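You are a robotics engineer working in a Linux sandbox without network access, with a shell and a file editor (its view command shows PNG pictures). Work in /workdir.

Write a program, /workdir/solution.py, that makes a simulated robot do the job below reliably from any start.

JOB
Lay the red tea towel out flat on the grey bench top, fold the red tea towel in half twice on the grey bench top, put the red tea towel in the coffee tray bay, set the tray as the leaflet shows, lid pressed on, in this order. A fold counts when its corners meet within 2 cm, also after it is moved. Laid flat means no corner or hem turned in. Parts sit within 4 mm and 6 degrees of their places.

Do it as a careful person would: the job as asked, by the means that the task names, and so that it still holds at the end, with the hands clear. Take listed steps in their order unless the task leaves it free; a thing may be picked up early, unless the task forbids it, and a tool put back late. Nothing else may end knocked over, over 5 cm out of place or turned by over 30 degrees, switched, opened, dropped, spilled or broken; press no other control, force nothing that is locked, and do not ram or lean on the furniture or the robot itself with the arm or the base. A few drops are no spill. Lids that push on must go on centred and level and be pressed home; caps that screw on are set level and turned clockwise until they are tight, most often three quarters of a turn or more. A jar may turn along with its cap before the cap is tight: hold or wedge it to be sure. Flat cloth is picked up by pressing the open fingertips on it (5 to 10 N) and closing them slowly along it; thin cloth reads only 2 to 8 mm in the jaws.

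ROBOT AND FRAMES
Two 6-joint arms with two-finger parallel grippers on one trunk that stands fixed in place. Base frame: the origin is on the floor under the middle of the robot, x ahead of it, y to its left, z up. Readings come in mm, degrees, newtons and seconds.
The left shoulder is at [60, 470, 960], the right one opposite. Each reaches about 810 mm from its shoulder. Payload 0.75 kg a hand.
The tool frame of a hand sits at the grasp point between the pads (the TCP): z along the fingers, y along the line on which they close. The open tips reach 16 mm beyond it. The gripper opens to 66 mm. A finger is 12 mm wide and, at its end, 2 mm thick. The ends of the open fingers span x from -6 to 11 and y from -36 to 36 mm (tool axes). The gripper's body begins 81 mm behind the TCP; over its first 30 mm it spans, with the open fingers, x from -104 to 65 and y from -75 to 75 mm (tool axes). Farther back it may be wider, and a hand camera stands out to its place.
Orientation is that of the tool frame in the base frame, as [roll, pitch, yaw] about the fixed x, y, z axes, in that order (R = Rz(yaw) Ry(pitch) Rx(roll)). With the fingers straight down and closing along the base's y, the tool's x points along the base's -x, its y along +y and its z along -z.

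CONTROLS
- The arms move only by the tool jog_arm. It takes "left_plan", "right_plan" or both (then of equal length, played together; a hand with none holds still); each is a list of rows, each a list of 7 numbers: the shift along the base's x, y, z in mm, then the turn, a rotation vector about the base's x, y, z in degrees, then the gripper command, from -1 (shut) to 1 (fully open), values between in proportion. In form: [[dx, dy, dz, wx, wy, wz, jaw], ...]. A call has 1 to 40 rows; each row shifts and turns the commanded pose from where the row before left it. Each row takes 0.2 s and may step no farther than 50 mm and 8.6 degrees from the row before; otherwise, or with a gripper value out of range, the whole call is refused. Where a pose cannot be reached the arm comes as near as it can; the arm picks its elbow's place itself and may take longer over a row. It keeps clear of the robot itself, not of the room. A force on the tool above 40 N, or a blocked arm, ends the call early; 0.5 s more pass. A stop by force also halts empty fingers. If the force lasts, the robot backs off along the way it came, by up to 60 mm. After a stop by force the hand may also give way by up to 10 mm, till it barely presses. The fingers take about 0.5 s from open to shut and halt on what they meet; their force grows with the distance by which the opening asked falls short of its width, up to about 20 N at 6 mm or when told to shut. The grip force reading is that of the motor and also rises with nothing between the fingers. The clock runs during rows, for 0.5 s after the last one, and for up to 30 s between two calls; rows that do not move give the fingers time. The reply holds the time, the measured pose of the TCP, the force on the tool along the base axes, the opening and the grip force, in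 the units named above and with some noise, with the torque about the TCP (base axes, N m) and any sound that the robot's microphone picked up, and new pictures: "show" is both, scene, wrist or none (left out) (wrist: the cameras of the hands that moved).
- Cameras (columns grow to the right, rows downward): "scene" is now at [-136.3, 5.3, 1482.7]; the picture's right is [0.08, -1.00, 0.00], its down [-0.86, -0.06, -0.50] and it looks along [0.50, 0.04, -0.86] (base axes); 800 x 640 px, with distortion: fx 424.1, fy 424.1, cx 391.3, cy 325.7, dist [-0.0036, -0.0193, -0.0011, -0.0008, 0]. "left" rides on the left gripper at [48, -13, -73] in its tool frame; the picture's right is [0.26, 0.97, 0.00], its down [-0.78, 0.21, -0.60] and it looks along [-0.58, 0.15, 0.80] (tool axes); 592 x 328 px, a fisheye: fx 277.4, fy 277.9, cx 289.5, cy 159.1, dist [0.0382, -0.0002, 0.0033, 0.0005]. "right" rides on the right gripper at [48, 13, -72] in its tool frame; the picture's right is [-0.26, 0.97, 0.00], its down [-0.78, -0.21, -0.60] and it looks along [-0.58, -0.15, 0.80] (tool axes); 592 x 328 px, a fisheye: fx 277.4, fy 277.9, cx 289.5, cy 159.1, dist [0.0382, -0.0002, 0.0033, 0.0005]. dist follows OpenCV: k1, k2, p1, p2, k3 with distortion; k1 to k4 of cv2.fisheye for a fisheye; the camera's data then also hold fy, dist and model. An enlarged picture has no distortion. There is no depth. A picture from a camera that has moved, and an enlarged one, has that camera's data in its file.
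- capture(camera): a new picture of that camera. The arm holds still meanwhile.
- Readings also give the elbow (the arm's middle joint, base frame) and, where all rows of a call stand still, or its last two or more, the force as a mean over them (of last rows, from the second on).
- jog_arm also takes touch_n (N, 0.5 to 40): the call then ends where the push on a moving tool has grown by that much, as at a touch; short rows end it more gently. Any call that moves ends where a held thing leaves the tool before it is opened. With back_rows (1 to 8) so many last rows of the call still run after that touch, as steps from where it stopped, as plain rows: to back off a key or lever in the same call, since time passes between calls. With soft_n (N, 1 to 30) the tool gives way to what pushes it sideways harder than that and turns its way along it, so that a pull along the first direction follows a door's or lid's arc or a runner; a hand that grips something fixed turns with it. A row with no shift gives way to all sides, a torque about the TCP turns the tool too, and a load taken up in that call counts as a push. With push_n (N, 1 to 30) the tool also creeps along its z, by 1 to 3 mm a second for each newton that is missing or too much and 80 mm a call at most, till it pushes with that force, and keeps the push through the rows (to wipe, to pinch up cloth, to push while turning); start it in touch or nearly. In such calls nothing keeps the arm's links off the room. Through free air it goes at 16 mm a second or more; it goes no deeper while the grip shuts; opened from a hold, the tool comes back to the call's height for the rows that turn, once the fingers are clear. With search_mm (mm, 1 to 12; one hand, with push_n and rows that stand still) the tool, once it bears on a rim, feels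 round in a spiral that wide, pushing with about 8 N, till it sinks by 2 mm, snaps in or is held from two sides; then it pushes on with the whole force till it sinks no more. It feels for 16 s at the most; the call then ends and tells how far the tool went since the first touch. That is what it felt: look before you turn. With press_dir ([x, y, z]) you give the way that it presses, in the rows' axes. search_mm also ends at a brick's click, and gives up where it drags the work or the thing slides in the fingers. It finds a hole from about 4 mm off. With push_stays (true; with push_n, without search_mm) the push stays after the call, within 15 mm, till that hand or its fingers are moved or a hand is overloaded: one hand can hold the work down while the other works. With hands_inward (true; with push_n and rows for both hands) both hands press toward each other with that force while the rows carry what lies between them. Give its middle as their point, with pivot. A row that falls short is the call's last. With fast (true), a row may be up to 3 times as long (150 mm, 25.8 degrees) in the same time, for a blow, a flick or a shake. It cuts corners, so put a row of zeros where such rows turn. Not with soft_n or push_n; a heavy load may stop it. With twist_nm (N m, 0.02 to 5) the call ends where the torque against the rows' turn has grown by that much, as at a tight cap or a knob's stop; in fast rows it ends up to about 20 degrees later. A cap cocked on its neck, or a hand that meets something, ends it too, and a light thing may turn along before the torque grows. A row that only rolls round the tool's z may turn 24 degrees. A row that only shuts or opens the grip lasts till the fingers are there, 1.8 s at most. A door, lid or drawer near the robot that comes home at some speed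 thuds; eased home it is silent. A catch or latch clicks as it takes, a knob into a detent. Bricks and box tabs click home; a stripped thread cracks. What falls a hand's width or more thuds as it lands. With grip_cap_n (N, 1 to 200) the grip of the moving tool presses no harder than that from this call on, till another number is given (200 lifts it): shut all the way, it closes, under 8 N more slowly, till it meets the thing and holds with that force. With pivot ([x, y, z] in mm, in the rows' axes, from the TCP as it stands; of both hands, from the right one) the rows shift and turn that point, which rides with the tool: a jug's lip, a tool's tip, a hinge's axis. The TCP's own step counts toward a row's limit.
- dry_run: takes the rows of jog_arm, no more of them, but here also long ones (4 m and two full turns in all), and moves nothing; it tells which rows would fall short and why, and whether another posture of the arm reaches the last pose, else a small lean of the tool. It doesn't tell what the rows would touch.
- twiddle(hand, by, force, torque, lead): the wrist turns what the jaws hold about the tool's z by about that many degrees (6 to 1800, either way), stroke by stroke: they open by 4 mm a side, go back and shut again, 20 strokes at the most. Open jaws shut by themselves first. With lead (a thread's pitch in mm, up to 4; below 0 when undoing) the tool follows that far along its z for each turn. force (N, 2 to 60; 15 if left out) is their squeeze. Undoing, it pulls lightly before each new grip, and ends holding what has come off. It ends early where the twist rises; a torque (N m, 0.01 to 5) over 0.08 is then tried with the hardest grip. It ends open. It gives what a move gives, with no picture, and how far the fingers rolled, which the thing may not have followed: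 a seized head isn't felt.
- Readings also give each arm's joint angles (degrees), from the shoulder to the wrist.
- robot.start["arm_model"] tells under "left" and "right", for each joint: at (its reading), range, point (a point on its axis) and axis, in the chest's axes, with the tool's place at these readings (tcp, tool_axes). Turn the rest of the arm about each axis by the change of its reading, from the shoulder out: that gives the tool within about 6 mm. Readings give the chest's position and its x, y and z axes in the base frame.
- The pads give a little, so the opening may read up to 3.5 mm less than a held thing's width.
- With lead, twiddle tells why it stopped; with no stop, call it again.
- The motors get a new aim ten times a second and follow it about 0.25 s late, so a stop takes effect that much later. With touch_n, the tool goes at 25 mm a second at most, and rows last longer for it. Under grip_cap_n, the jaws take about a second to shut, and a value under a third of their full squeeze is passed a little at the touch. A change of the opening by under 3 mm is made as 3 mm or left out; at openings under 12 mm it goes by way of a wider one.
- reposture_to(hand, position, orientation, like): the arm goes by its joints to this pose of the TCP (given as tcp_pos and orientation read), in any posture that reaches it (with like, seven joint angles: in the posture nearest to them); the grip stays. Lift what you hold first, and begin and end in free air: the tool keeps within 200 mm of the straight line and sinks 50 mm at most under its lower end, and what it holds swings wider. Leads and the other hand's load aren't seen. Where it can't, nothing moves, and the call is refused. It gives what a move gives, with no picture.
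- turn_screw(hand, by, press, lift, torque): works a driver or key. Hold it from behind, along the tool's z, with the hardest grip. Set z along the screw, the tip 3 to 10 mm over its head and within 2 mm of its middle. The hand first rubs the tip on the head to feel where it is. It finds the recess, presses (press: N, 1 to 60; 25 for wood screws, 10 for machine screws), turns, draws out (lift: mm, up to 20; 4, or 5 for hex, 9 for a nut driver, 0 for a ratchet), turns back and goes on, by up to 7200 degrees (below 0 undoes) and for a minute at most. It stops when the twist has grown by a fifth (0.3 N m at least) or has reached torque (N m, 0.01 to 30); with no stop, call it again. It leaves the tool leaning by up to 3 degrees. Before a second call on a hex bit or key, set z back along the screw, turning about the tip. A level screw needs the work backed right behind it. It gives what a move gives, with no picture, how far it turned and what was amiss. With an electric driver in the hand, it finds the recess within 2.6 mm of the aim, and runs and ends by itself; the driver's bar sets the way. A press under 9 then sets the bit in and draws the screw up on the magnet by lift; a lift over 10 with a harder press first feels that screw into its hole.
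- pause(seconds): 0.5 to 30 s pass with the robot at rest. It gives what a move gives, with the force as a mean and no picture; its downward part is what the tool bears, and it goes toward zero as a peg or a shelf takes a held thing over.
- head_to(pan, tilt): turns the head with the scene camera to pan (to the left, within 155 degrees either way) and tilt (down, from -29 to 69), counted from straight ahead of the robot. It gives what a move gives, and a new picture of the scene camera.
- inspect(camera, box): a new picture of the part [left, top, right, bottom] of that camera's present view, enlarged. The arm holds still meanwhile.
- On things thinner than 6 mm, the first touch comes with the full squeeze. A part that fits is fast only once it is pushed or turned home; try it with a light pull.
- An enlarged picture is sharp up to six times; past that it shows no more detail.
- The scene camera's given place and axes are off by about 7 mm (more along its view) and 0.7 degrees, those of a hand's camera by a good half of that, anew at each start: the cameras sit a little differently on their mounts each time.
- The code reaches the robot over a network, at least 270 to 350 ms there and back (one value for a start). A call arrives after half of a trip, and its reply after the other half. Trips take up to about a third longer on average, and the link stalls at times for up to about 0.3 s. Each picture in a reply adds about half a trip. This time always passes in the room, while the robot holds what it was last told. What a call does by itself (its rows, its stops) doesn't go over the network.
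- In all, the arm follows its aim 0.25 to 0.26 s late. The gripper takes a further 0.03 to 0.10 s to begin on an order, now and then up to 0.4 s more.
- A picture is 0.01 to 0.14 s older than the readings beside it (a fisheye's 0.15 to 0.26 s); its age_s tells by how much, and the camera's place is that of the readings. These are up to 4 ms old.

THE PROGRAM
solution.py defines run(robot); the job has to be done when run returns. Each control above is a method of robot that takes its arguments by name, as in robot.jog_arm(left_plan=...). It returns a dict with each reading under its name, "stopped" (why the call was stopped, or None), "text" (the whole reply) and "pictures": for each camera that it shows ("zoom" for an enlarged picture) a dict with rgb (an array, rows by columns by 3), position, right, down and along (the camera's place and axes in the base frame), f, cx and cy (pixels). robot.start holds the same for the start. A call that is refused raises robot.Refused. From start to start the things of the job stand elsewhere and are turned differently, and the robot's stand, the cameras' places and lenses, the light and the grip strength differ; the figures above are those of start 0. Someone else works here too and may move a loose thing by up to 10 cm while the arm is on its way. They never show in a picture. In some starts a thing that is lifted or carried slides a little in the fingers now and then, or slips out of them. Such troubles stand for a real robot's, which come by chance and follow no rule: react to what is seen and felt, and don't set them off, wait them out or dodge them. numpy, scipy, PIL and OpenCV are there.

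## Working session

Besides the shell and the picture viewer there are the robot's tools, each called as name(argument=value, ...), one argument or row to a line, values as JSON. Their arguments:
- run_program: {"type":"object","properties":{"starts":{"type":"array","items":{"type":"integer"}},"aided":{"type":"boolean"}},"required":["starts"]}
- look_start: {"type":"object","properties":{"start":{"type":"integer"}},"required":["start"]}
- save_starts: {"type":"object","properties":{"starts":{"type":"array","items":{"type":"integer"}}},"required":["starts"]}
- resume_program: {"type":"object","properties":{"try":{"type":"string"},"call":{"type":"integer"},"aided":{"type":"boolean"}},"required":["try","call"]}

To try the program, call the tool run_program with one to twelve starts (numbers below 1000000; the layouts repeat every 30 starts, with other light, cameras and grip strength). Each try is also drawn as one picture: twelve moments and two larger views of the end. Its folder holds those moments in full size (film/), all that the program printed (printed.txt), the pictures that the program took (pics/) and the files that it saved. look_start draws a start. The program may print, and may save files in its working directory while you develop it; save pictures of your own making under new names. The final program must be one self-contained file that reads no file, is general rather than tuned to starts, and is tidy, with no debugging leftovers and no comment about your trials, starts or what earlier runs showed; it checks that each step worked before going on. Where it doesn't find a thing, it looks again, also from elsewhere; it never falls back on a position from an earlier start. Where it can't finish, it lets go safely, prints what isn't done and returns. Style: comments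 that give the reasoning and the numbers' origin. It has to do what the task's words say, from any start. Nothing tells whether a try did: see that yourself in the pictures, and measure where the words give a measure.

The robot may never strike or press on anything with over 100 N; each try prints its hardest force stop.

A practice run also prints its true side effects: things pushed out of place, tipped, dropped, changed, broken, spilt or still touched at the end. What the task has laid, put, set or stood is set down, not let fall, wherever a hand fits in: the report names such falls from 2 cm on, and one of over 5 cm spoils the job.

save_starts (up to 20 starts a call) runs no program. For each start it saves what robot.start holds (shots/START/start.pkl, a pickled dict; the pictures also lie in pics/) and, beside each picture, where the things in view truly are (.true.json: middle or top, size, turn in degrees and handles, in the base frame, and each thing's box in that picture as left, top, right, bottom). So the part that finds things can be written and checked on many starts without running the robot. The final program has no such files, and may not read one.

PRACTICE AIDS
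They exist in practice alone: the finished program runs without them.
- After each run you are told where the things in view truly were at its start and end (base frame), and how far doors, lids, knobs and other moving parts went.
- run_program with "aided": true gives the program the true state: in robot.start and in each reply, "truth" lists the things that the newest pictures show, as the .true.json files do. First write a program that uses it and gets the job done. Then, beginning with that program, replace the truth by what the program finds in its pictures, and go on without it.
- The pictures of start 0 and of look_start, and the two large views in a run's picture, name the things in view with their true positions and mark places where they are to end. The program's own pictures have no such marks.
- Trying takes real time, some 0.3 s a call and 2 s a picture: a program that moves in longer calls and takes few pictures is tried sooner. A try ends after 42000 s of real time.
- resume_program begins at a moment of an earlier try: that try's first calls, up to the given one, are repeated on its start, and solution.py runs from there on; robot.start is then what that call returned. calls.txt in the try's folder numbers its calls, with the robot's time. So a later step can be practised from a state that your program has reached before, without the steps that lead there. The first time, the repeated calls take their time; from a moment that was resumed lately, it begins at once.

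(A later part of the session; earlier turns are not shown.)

View /workdir/tmp/m.png

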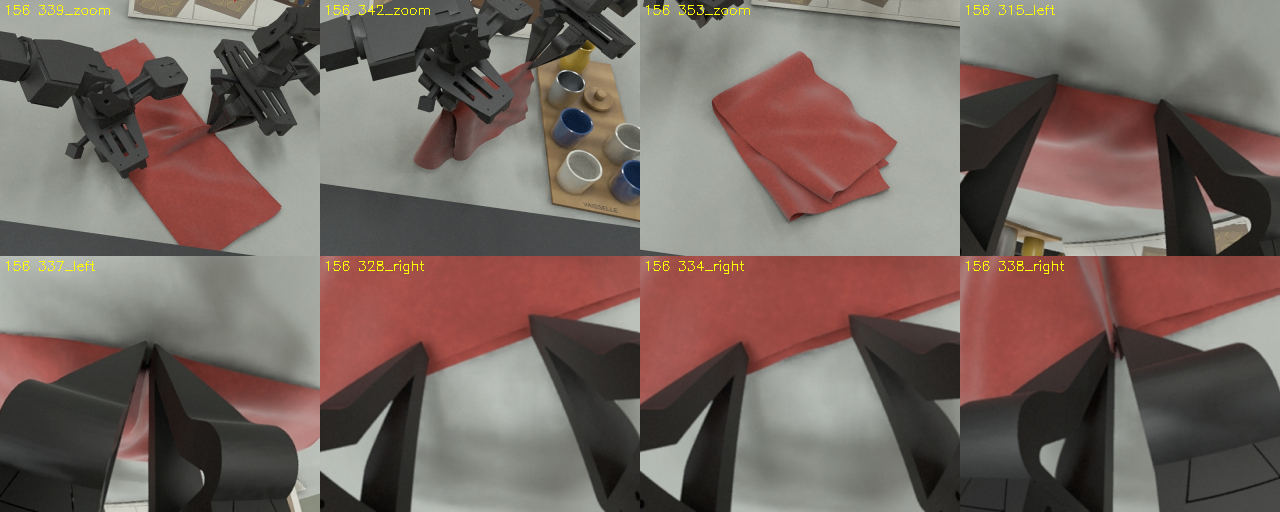

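```bash
cd /workdir && wc -l dev/*.py && cat dev/see.py
```

```text
   236 dev/cloth.py
   228 dev/cloth_136.py
   369 dev/core.py
   311 dev/crock.py
    77 dev/dbg.py
     6 dev/e.py
     7 dev/e1.py
     8 dev/e10.py
    18 dev/e11.py
     4 dev/e12.py
    25 dev/e13.py
    33 dev/e14.py
    12 dev/e15.py
    27 dev/e16.py
    30 dev/e17.py
    15 dev/e18.py
     8 dev/e2.py
    12 dev/e3.py
     9 dev/e4.py
     4 dev/e5.py
    11 dev/e6.py
     9 dev/e7.py
    22 dev/e8.py
     9 dev/e9.py
    13 dev/e_play.py
    10 dev/e_x.py
   150 dev/fit.py
   182 dev/fold.py
   204 dev/fold_136.py
   204 dev/fold_flip.py
   203 dev/fold_tent.py
   155 dev/lay.py
   163 dev/lib0.py
    14 dev/m1.py
     1 dev/params.py
    86 dev/pinch.py
   226 dev/see.py
     1 dev/sites.py
   214 dev/spread.py
   115 dev/things.py
   169 dev/towel.py
   150 dev/towel_old.py
    46 dev/vis.py
     5 dev/wrap.py
  3801 total
# ---------------------------------------------------------------------------
# Seeing the towel
# ---------------------------------------------------------------------------

# The towel's size when it lies flat, measured in the head's picture.
LENGTH, WIDTH = 392.0, 295.0


class Undone(Exception):
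    """A step did not come out as it should."""


def red(view):
    """Red cloth: green and blue both far under red and close to each other, unlike wood."""
    r, g, b = np.moveaxis(cv2.GaussianBlur(view.rgb, (0, 0), 0.8).astype(np.float32) + 4, -1, 0)
    mask = (r - g > 0.17 * r) & (np.abs(g - b) < 0.33 * (r - g)) & (r > 35)
    return cv2.morphologyEx(mask.astype(np.uint8), cv2.MORPH_OPEN, np.ones((3, 3), np.uint8))


def votes(view):
    """1 on cloth, -1 on bare bench, 0 where the dark fingers hide which it is."""
    cloth, light = red(view), view.rgb.max(2)
    bare = (light > 0.4 * np.percentile(light, 90)) & (cloth == 0)
    return cloth.astype(np.float32) - cv2.erode(bare.astype(np.uint8), np.ones((3, 3), np.uint8))


def sample(view, image, points):
    uv = view.pixel(points).astype(np.float32)
    return cv2.remap(image, uv[..., 0], uv[..., 1], cv2.INTER_LINEAR)


def grid(origin, u, v, rows, columns):
    """Points a millimetre apart, so many to either side of an origin along two directions."""
    a, b = np.mgrid[-rows:rows + 1, -columns:columns + 1]
    return origin + a[..., None] * u + b[..., None] * v


def outlines(mask, least=150):
    """Outlines of the patches of a mask, the largest first."""
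    found = cv2.findContours(mask, cv2.RETR_EXTERNAL, cv2.CHAIN_APPROX_NONE)[0]
    return [c[:, 0].astype(float) for c in sorted(found, key=cv2.contourArea, reverse=True)
            if cv2.contourArea(c) >= least]


def meet(origins, rays):
    """The point nearest to some rays, and by how much the farthest of them misses it."""
    across = [np.eye(3) - np.outer(d, d) for d in rays]
    point = np.linalg.solve(sum(across), sum(A @ o for A, o in zip(across, origins)))
    return point, max(np.linalg.norm(A @ (point - o)) for A, o in zip(across, origins))


def hanging_outline(view, plumb):
    """The outline of the hanging towel, on the upright plane through `plumb` that faces the camera."""
    facing = unit(flat(plumb - view.position))
    for outline in outlines(red(view)):
        d = view.ray(outline)
        points = view.position + d * ((plumb - view.position) @ facing / np.maximum(d @ facing, 0.05))[:, None]
        if np.hypot(*(points - plumb)[:, :2].T).min() < 90:
            return points
    raise Undone("the hanging towel is not in sight")


def lowest(points):
    return points[points[:, 2] < points[:, 2].min() + 1].mean(0)


class Corner:
    """A vertex of the towel's outline with the directions of the two edges that leave it."""

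    def __init__(self, ring, i):
        self.tip, self.legs, middles = ring[i], [], []
        for way in (1, -1):
            leg = ring[(i + way * np.arange(5, 28)) % len(ring)]
            along = np.linalg.svd(leg - leg.mean(0))[2][0]
            self.legs.append(along * np.sign(along @ (leg[-1] - leg[0])))
            middles.append(leg.mean(0))
        self.angle = float(np.degrees(np.arccos(np.clip(self.legs[0] @ self.legs[1], -1, 1))))
        self.point = meet(middles, self.legs)[0] if 40 < self.angle < 140 else self.tip
        self.blunt = dist(self.point, self.tip)


class Spread:
    """The towel as it lies on the bench: its outline, a point every 2 mm, and the corners of that."""

    def __init__(self, view):
        self.view = view
        patches = [view.on_level(outline, BENCH + 2) for outline in outlines(red(view))]
        patches = [p for p in patches if (abs(np.median(p, 0)[:2] - (480, 100)) < (330, 700)).all()]
        if not patches:
            raise Undone("the towel is not in sight on the bench")
        outline = ndimage.gaussian_filter1d(patches[0], 1.5, axis=0, mode="wrap")
        run = np.concatenate([[0], np.cumsum(np.linalg.norm(np.diff(outline, axis=0), axis=1))])
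        ring = np.column_stack([np.interp(np.arange(0, run[-1], 2), run, outline[:, k]) for k in range(3)])
        area = cv2.contourArea(ring[:, :2].astype(np.float32), oriented=True)
        self.ring, self.area = ring if area > 0 else ring[::-1], abs(area)
        back, on = self.ring - np.roll(self.ring, 12, 0), np.roll(self.ring, -12, 0) - self.ring
        bend = np.degrees(np.arctan2(np.cross(back, on)[:, 2], (back * on).sum(1)))
        sharpest = (bend == ndimage.maximum_filter1d(bend, 25, mode="wrap")) & (bend > 35)
        self.corners = [Corner(self.ring, i) for i in np.flatnonzero(sharpest)]

    def depth(self, point):
        """How far a point lies inside the outline."""
        return cv2.pointPolygonTest(self.ring[:, :2].astype(np.float32), (float(point[0]), float(point[1])), True)

    def quad(self, ahead=0):
        """The corners near left, near right, far left and far right, looking along a heading."""
        if len(self.corners) < 4:
            raise Undone("the towel does not show four corners")
        return [max(self.corners, key=lambda c: c.point @ toward(ahead + off)) for off in (135, -135, 45, -45)]


class Hem:
    """Where to pinch a hem: `along` mm from its corner, the inner finger `depth` mm onto the cloth."""

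    eye, sweep, push, rise, leeway = 14, 1, 6, 30, None

    def __init__(self, corner, leg, other_leg, along=22, depth=24):
        self.corner, self.leg, self.other_leg = flat(corner), unit(flat(leg)), unit(flat(other_leg))
        self.inward = np.cross(UP, self.leg) * np.sign(np.cross(UP, self.leg) @ self.other_leg)
        self.along, self.depth = along, depth
        self.shift = np.zeros(3)    # from where the head saw it to where the hand does

    width = property(lambda self: self.depth + 13)
    spot = property(lambda self: self.corner + self.along * self.leg + (self.depth - self.width / 2) * self.inward)
    grasp = property(lambda self: self.corner + self.along * self.leg + self.depth * self.inward)

    def align(self, view, reach, level=lambda p: BENCH + 2):
        """Move the corner to where a picture shows it; `level` gives the bench's height in that camera's frame."""
        wedge = grid(self.corner, self.leg, self.other_leg, 80, 80)
        off = grid(np.zeros(2), vec(1, 0), vec(0, 1), 80, 80)
        seen = sample(view, votes(view), wedge + np.multiply.outer(level(wedge), UP))
        gain = seen[::-1, ::-1].cumsum(0).cumsum(1)[::-1, ::-1] - 0.1 * (off * off).sum(-1)
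        best = np.unravel_index(np.argmax(np.where(abs(off).max(-1) <= reach, gain, -np.inf)), gain.shape)
        shift = wedge[best] - self.corner
        self.corner, self.shift = wedge[best], self.shift + shift
        return shift

    def to_crease(self, view):
        """How far inward from the corner the cloth ends, as it shows against the bench."""
        band = grid(self.corner + 40 * self.leg + 200 * self.inward + (BENCH + 2) * UP, self.inward, self.leg, 100, 15)
        return 100 + int(np.argmax(sample(view, votes(view), band).sum(1).cumsum()))


class Patch(Hem):
    """Where to pinch with both fingers on the cloth, which needs no aim."""

    def __init__(self, spot, closing):
        super().__init__(spot - 17 * closing, np.cross(UP, closing), closing, 0, 47)

    def align(self, view, reach, level=None):
        return np.zeros(3)


class Ridge(Hem):
    """Where to pinch up the line that halves the cloth: `along` mm in from where that line meets the edge."""

    eye, sweep, push, rise, leeway, width = 85, 0, 9, 22, 1.5, 50
    spot = property(lambda self: self.corner + self.along * self.leg)

    def __init__(self, end, into, across, length, along=22):
        super().__init__(end, into, across, along)
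        self.half = int(length / 2)

    def align(self, view, reach, level=lambda p: BENCH + 2):
        def profile(origin, way, across, length):
            band = grid(origin, way, across, length, 12)
            return sample(view, votes(view), band + np.multiply.outer(level(band), UP)).sum(1).cumsum()
        high = view.position[2] > BENCH + 135
        apart = 80 if high else 10
        edge = [np.argmin(profile(self.corner + off * self.inward, self.leg, self.inward, reach)) + 0.5 - reach for off in (-apart, apart)]
        shift = np.mean(edge) * self.leg; ends=0
        if high:
            self.inward = unit(2 * apart * self.inward + (edge[1] - edge[0]) * self.leg)
            self.leg = unit(self.leg - self.inward * (self.leg @ self.inward))
            across = profile(self.corner + shift + 50 * self.leg, self.inward, self.leg, self.half + 45)
            ends = np.argmin(across[:135]) - 45, np.argmax(across[-135:]) - 89
            shift = shift + np.clip(np.mean(ends), -reach, reach) * self.inward
        self.corner, self.shift = self.corner + shift, self.shift + shift; L('      edge',np.array(edge),'ends',np.array(ends))
        return shift


def creases(view, points):
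    """How plainly an edge runs along the rows of a grid of points, 0 to 1. A hem shows as a thin line even on cloth."""
    strip = sample(view, np.log(view.rgb.astype(np.float32) + 10), points)
    step = np.linalg.norm(ndimage.gaussian_filter(strip, (2.5, 1, 0), order=(0, 1, 0)), axis=2)
    return np.clip((step / np.median(step) - 2) / 3, 0, 1)


def hem_shows(view, start, way, length):
    """How much of a hem can be followed from a corner, 0 to 1."""
    seen = creases(view, grid(start + length / 2 * way, way, np.cross(UP, way), length // 2, 50))[::4]
    best = -0.3 * abs(np.arange(-50, 51.0))
    for row in seen:
        best = row + np.maximum(best, ndimage.maximum_filter1d(best, 3) - 0.15)
    return best.max() / len(seen)


def find_end(view, guess, ahead, width, reach=70):
    """The middle of a free end of the cloth and the heading in which it points, found by its three edges."""
    seen, half = votes(view), int(width / 2)
    a, b = np.mgrid[-55:56, -half - 10:half + 11]
    outside = np.maximum(a, abs(b) - width / 2)
    template = np.where(abs(outside) < 10, -np.sign(outside), 0).astype(np.float32)

    def match(ahead):
        u, v = toward(ahead), toward(ahead + 90)
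        plan = sample(view, seen, grid(at_height(guess, BENCH + 2), u, v, 55 + reach, half + 10 + reach))
        _, score, _, (j, i) = cv2.minMaxLoc(cv2.matchTemplate(plan, template, cv2.TM_CCORR))
        return score / abs(template).sum(), flat(guess) + (i - reach) * u + (j - reach) * v, ahead
    score, end, ahead = max(map(match, ahead + np.arange(-24, 25)), key=lambda found: found[0]); L('   end %.2f'%score,end[:2],'%.0f'%ahead,'guess off',(end-guess)[:2])
    if score < 0.3:
        raise Undone("the towel's far end does not lie flat")
    return end, ahead


class Piece:
    """The folded towel as the head sees it: the least rectangle round it, lengthwise along about a heading."""

    def __init__(self, spread, ahead):
        def extent(ahead):
            return np.percentile(spread.ring @ about_z(ahead)[:, :2], (3, 97), axis=0)
        self.spread = spread
        self.ahead = min(ahead + np.arange(-40, 40, 0.5), key=lambda ahead: np.ptp(extent(ahead), axis=0).prod())
        self.u, self.v = toward(self.ahead), toward(self.ahead + 90)
        self.length, self.width = np.ptp(extent(self.ahead), axis=0)
        self.middle = extent(self.ahead).mean(0) @ (self.u, self.v); L('   piece',self.middle[:2],'%.0f  %.0f x %.0f fill %.3f'%(self.ahead,self.length,self.width,spread.area/self.length/self.width))
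```

```bash
cd /workdir && cat dev/fold.py
```

```text
# ---------------------------------------------------------------------------
# Folding
# ---------------------------------------------------------------------------

def far_corners(bot, hems, guess, ahead, width):
    """For each hand the corner on which it is to lay its own, and the heading of that end."""
    end, ahead = find_end(bot.zoom(at_height(guess - 50 * toward(ahead), BENCH), 150 + width / 2.5), guess, ahead, width)
    v = toward(ahead + 90)
    return {arm: Hem(end + arm.side * width / 2 * v, -arm.side * v, -toward(ahead), hem.along - 2, hem.depth)
            for arm, hem in hems.items()}, ahead


def come_down(bot, pair, corners, ahead, lean, steps, reach=20):
    """Bring each hand toward its corner by steps of (mm short, height), aiming anew by its own camera between them."""
    Rs = {arm: pair.pose(arm, at_height(corner.corner, BENCH + 22), ahead, lean)[1] for arm, corner in corners.items()}
    for k, (short, height) in enumerate(steps):
        if k:
            L('   aim',*[corner.align(arm.look(), reach)[:2] for arm, corner in corners.items()])
        bot.move({arm: [(at_height(corner.grasp - short * toward(ahead), BENCH + height) - Rs[arm] @ TIPS, Rs[arm])]
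                  for arm, corner in corners.items()}, step=9)
        keep(*corners)
    L('   lean',*[(a.R[:,2]@about_z(ahead))[:2]*57.3 for a in corners])


def roll_crease(bot, corners, mapped, ahead, half):
    """Edge each hand forward until its end of the crease has rolled to the middle of the cloth.

    A pinch takes more or less cloth, by 2 cm. The crease tells how much, since it moves on in jumps of 21 mm,
    and for a pinch of the usual depth the last jump comes 37 mm short of the corner."""
    u, limits = toward(ahead), {}
    moving, middle = list(corners), sum(corner.corner for corner in mapped.values()) / 2 - half * u
    while moving:
        view = bot.zoom(at_height(middle, BENCH), 270); o=''
        for arm in list(moving):
            short, below = (corners[arm].grasp - arm.tips) @ u, mapped[arm].to_crease(view); o+=' | %s s%.0f z%.0f B%d'%(arm.name[0],short,arm.tips[2]-740,below)
            if below < limits.setdefault(arm, np.clip(below - 10, half + 5, half + 11)) or short < 26:
                corners[arm].depth += short - 37 if short < 54 else 0
                moving.remove(arm)
        L(_n[0],o,*(['  T',(globals()['corners'](bot)@u).round(),globals()['corners'](bot)[:,2]-740] if 'truth' in bot.now else []))
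        if moving and bot.rows({arm: [[*(2 * u), 0, 0, 0, arm.jaw]] * 3 for arm in moving})["stopped"]:
            raise Undone("the fold was hindered")


def first_fold(bot, site, sheet):
    """Turn the near long hem over onto the far one. Lifting it also draws the far one within reach."""
    flat_piece = Piece(sheet, 0)
    ahead, u = flat_piece.ahead, flat_piece.u
    pair, hems = take_near_hem(bot, sheet); L(_n[0],'HELD 1')
    start = flat(bot.left.tips + bot.right.tips) / 2
    foot = vec(max(285, site.edge + 25), start[1], BENCH)
    pair.go((at_height(start, BENCH + 50), ahead, 0), (foot + 5 * u + 85 * UP, ahead, -10), (foot + 135 * UP, ahead, -21),
            (foot + 20 * u + 122 * UP, ahead, -28), step=12)
    corners, ahead = far_corners(bot, hems, foot + 215 * u, ahead, LENGTH)
    mapped = copy.deepcopy(list(corners.values()))
    pair.go((foot + 65 * u + 100 * UP, ahead, -35), step=12)
    come_down(bot, pair, corners, ahead, -35, [(85, 75), (62, 60)], 35)
    roll_crease(bot, corners, dict(zip(corners, mapped)), ahead, WIDTH / 2)
    come_down(bot, pair, corners, ahead, -35, [(19, 60), (10, 42), (2, 25)]); bot.zoom(at_height(foot+130*u,740),270); pf(bot,'low')
    let_down(bot, hems)
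    return Piece(site.towel(), ahead + 90)


def let_down(bot, arms):
    bot.move({arm: [(arm.p, None)] for arm in arms}, width=34)
    bot.call("pause", seconds=0.5)
    bot.move({arm: [(arm.p - 50 * arm.R[:, 2], None)] for arm in arms}, step=12)
    park(bot, *arms)


class Clamp:
    """Both hands on a fold line, moved as one. They lean only about that line, as any other turn would wave the cloth."""

    def __init__(self, bot, ahead):
        self.bot, self.arms = bot, (bot.left, bot.right)
        self.middle, back = (bot.left.tips + bot.right.tips) / 2, about_z(-ahead)
        self.offsets = {arm: back @ (arm.tips - self.middle) for arm in self.arms}
        self.Rs = {arm: back @ arm.R for arm in self.arms}
        self.stretch = 0

    def pose(self, arm, middle, ahead, lean):
        tips = middle + about_z(ahead) @ (self.offsets[arm] + vec(0, arm.side * self.stretch / 2, 0))
        outward = np.sign(toward(ahead) @ (tips - arm.shoulder))
        for more in range(0, 30, 2):
            R = leaning(about_z(ahead) @ self.Rs[arm], toward(ahead), lean + outward * more)
            if arm.reaches(tips - R @ TIPS, R):
                break
        return tips - R @ TIPS, R

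    def go(self, *way, **how):
        """Waypoints are (the middle between the fingertips, the heading square to the line, the lean along it)."""
        self.bot.move({arm: [self.pose(arm, *point) for point in way] for arm in self.arms}, **how)
        keep(*self.arms)

    def lay(self, was, end, ahead, way, hang, leans):
        """Lift until both halves hang, draw them down along `way` so that the fingertips end at `end`, and let go."""
        def at(run, z, lean=leans[0]):
            return at_height(end + (run - hang) * way, BENCH + z), ahead, lean
        self.go((at_height(self.middle, BENCH + hang + 45), was, 0), at(-55, hang + 50), step=14); self.bot.zoom(at(-55,120)[0],260); pt(self.bot,'hang'); [st(a) for a in self.arms]
        self.go(at(-55, hang + 16), step=8)
        self.bot.call("pause", seconds=1); pt(self.bot,'start')
        self.go(at(40, hang - 28), at(hang - 42, 50, leans[1]), step=12)
        self.stretch = 0
        self.go(at(hang - 12, 28, leans[1]), step=10); self.bot.zoom(at(90,20)[0],260); pt(self.bot,'low'); L(_n[0])
        self.bot.move({arm: [(arm.p, None)] for arm in self.arms}, width=18)
        self.bot.call("pause", seconds=0.5)
        self.bot.move({arm: [self.pose(arm, *at(hang + run, z, leans[1])) for run, z in ((10, 22), (36, 20), (36, 60))]
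                       for arm in self.arms}, step=8)
        park(self.bot, *self.arms)


def slew(bot, site, strip):
    """Turn the strip on the bench until both hands can stand side by side on the line that halves it."""
    middle, ahead, half = vec(max(385, site.edge + 160), max(-30, site.home[1] - 25), 0), 30, LENGTH / 2 - 40
    drag(bot, {arm: [strip.middle + t * (middle - strip.middle)    # drawn apart a little, so that it stays smooth
                     + arm.side * (half + 3 * (t > 0)) * toward(strip.ahead + t * (ahead - strip.ahead)) for t in np.linspace(0, 1, 10)]
               for arm in (bot.left, bot.right)})
    return Piece(site.towel(), ahead)


def take_fold_line(bot, strip):
    """Pinch up a ridge across the strip's middle, with a hand at the closed edge and one at the open edge."""
    ridges = {arm: Ridge(strip.middle + arm.side * strip.width / 2 * strip.v, -arm.side * strip.v, strip.u, LENGTH, along)
              for arm, along in ((bot.left, P.get('a1',6)), (bot.right, P.get('a2',5)))}
    Rs = {arm: leaning(down(strip.ahead + 90), ridge.leg, 17 - 5 * arm.side) for arm, ridge in ridges.items()}
    pinch(bot, ridges, Rs, thick=0, bias=-0.5, tries=1)


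def second_fold(bot, site, strip):
    """Lift the strip by its middle until both halves hang, and lay them down together."""
    take_fold_line(bot, strip); bot.zoom(at_height(strip.middle,760),200); pt(bot); L(_n[0],'HELD 2')
    clamp = Clamp(bot, strip.ahead); L('d',bot.left.tips-bot.right.tips)
    clamp.stretch = P.get('s2',-1)
    clamp.lay(strip.ahead, vec(450, max(0, site.home[1] + 20), 0), 45, toward(45), LENGTH / 2 - 28, (0, 0))
    return Piece(site.towel(), 45)


# ---------------------------------------------------------------------------
# Into the bay
# ---------------------------------------------------------------------------

def sight_bay(bot, site):
    """Hold the empty hand over the bay and find where it truly is there."""
    arm, bay = bot.left, placed(BAY, site.tray)
    sight, R = Sight(arm), down(site.tray[2] + 90)
    arm.move(*travel(arm, at_height(bay + vec(30, 0, 0), 850), R), width=FULL_WIDTH, step=45)
    for _ in range(3):
        v=sight.look(placed(np.concatenate([TRAY_EDGES, TRAY_FOOT]), site.tray), bay).view; dbg(drawn(v,placed(np.concatenate([TRAY_EDGES, TRAY_FOOT]), site.tray)))
        if sight.sure:
            return sight.offset
    return np.zeros(3)


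def put_in_bay(bot, site, packet):
    """Tow the packet over the rim by its closed corner. Hanging, it would fall open; trailing, its layers stay as they lie."""
    arm = bot.left
    bay, along = placed(BAY, site.tray) - flat(sight_bay(bot, site)), site.tray[2]; L(_n[0],'BAY',bay)
    hem = Hem(packet.middle + packet.length / 2 * packet.u + packet.width / 2 * packet.v, -packet.v, -packet.u, P.get('a3',11), P.get('d3',34))
    pinch(bot, {arm: hem}, {arm: upright(arm, hem.spot, packet.u, side=packet.ahead + 90)}, thick=2.5); L(_n[0],'HELD 3'); pf(bot,'held')
    def over(x, y, z, spine):
        return reaching(arm, at_height(bay + about_z(along) @ vec(x, y, 0), BENCH + z), down(along + spine + 90))
    x, y, _ = about_z(-along) @ (arm.tips - bay); H=P.get('H',65)
    arm.move(over(x, y + 20, H, 85), over(-85, -330, H, 60), over(-85, -160, H, 55), step=14); bot.zoom(bay+vec(-60,-200,20),260); pf(bot,'wall')
    arm.move(over(-85, 0, H, 53), step=14); bot.zoom(bay+vec(-40,-100,20),240); pf(bot,'rings')
    arm.move(over(-60, 35, H, 42), over(0, 55, H, 22), over(50, 62, H - 10, 8), over(88, 62, 34, 0), step=10); bot.zoom(bay,200); pf(bot,'in'); L(_n[0],'IN')
    keep(arm)
    arm.go(*over(84, 58, 24, 0), step=6)
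    arm.grip(24)
    bot.call("pause", seconds=0.5)
    arm.go(arm.p + 60 * UP, step=10)
    park(bot, arm); bot.zoom(bay,150); pf(bot,'BAYED')


def bring_tray_back(bot, site):
    """Each hand draws the tray as far as it reaches. It stops 12 mm short, for the finger between it and the board."""
    for _ in range(5):
        site.see_tray()
        if dist(site.tray, site.home) < 30:
            return
        arm = bot.left if site.tray[1] > 230 else bot.right
        site.pull_tray(arm, -1, 185 if arm is bot.left else site.home[1] + 12)
        park(bot, arm)
    raise Undone("the tray would not slide back")
```

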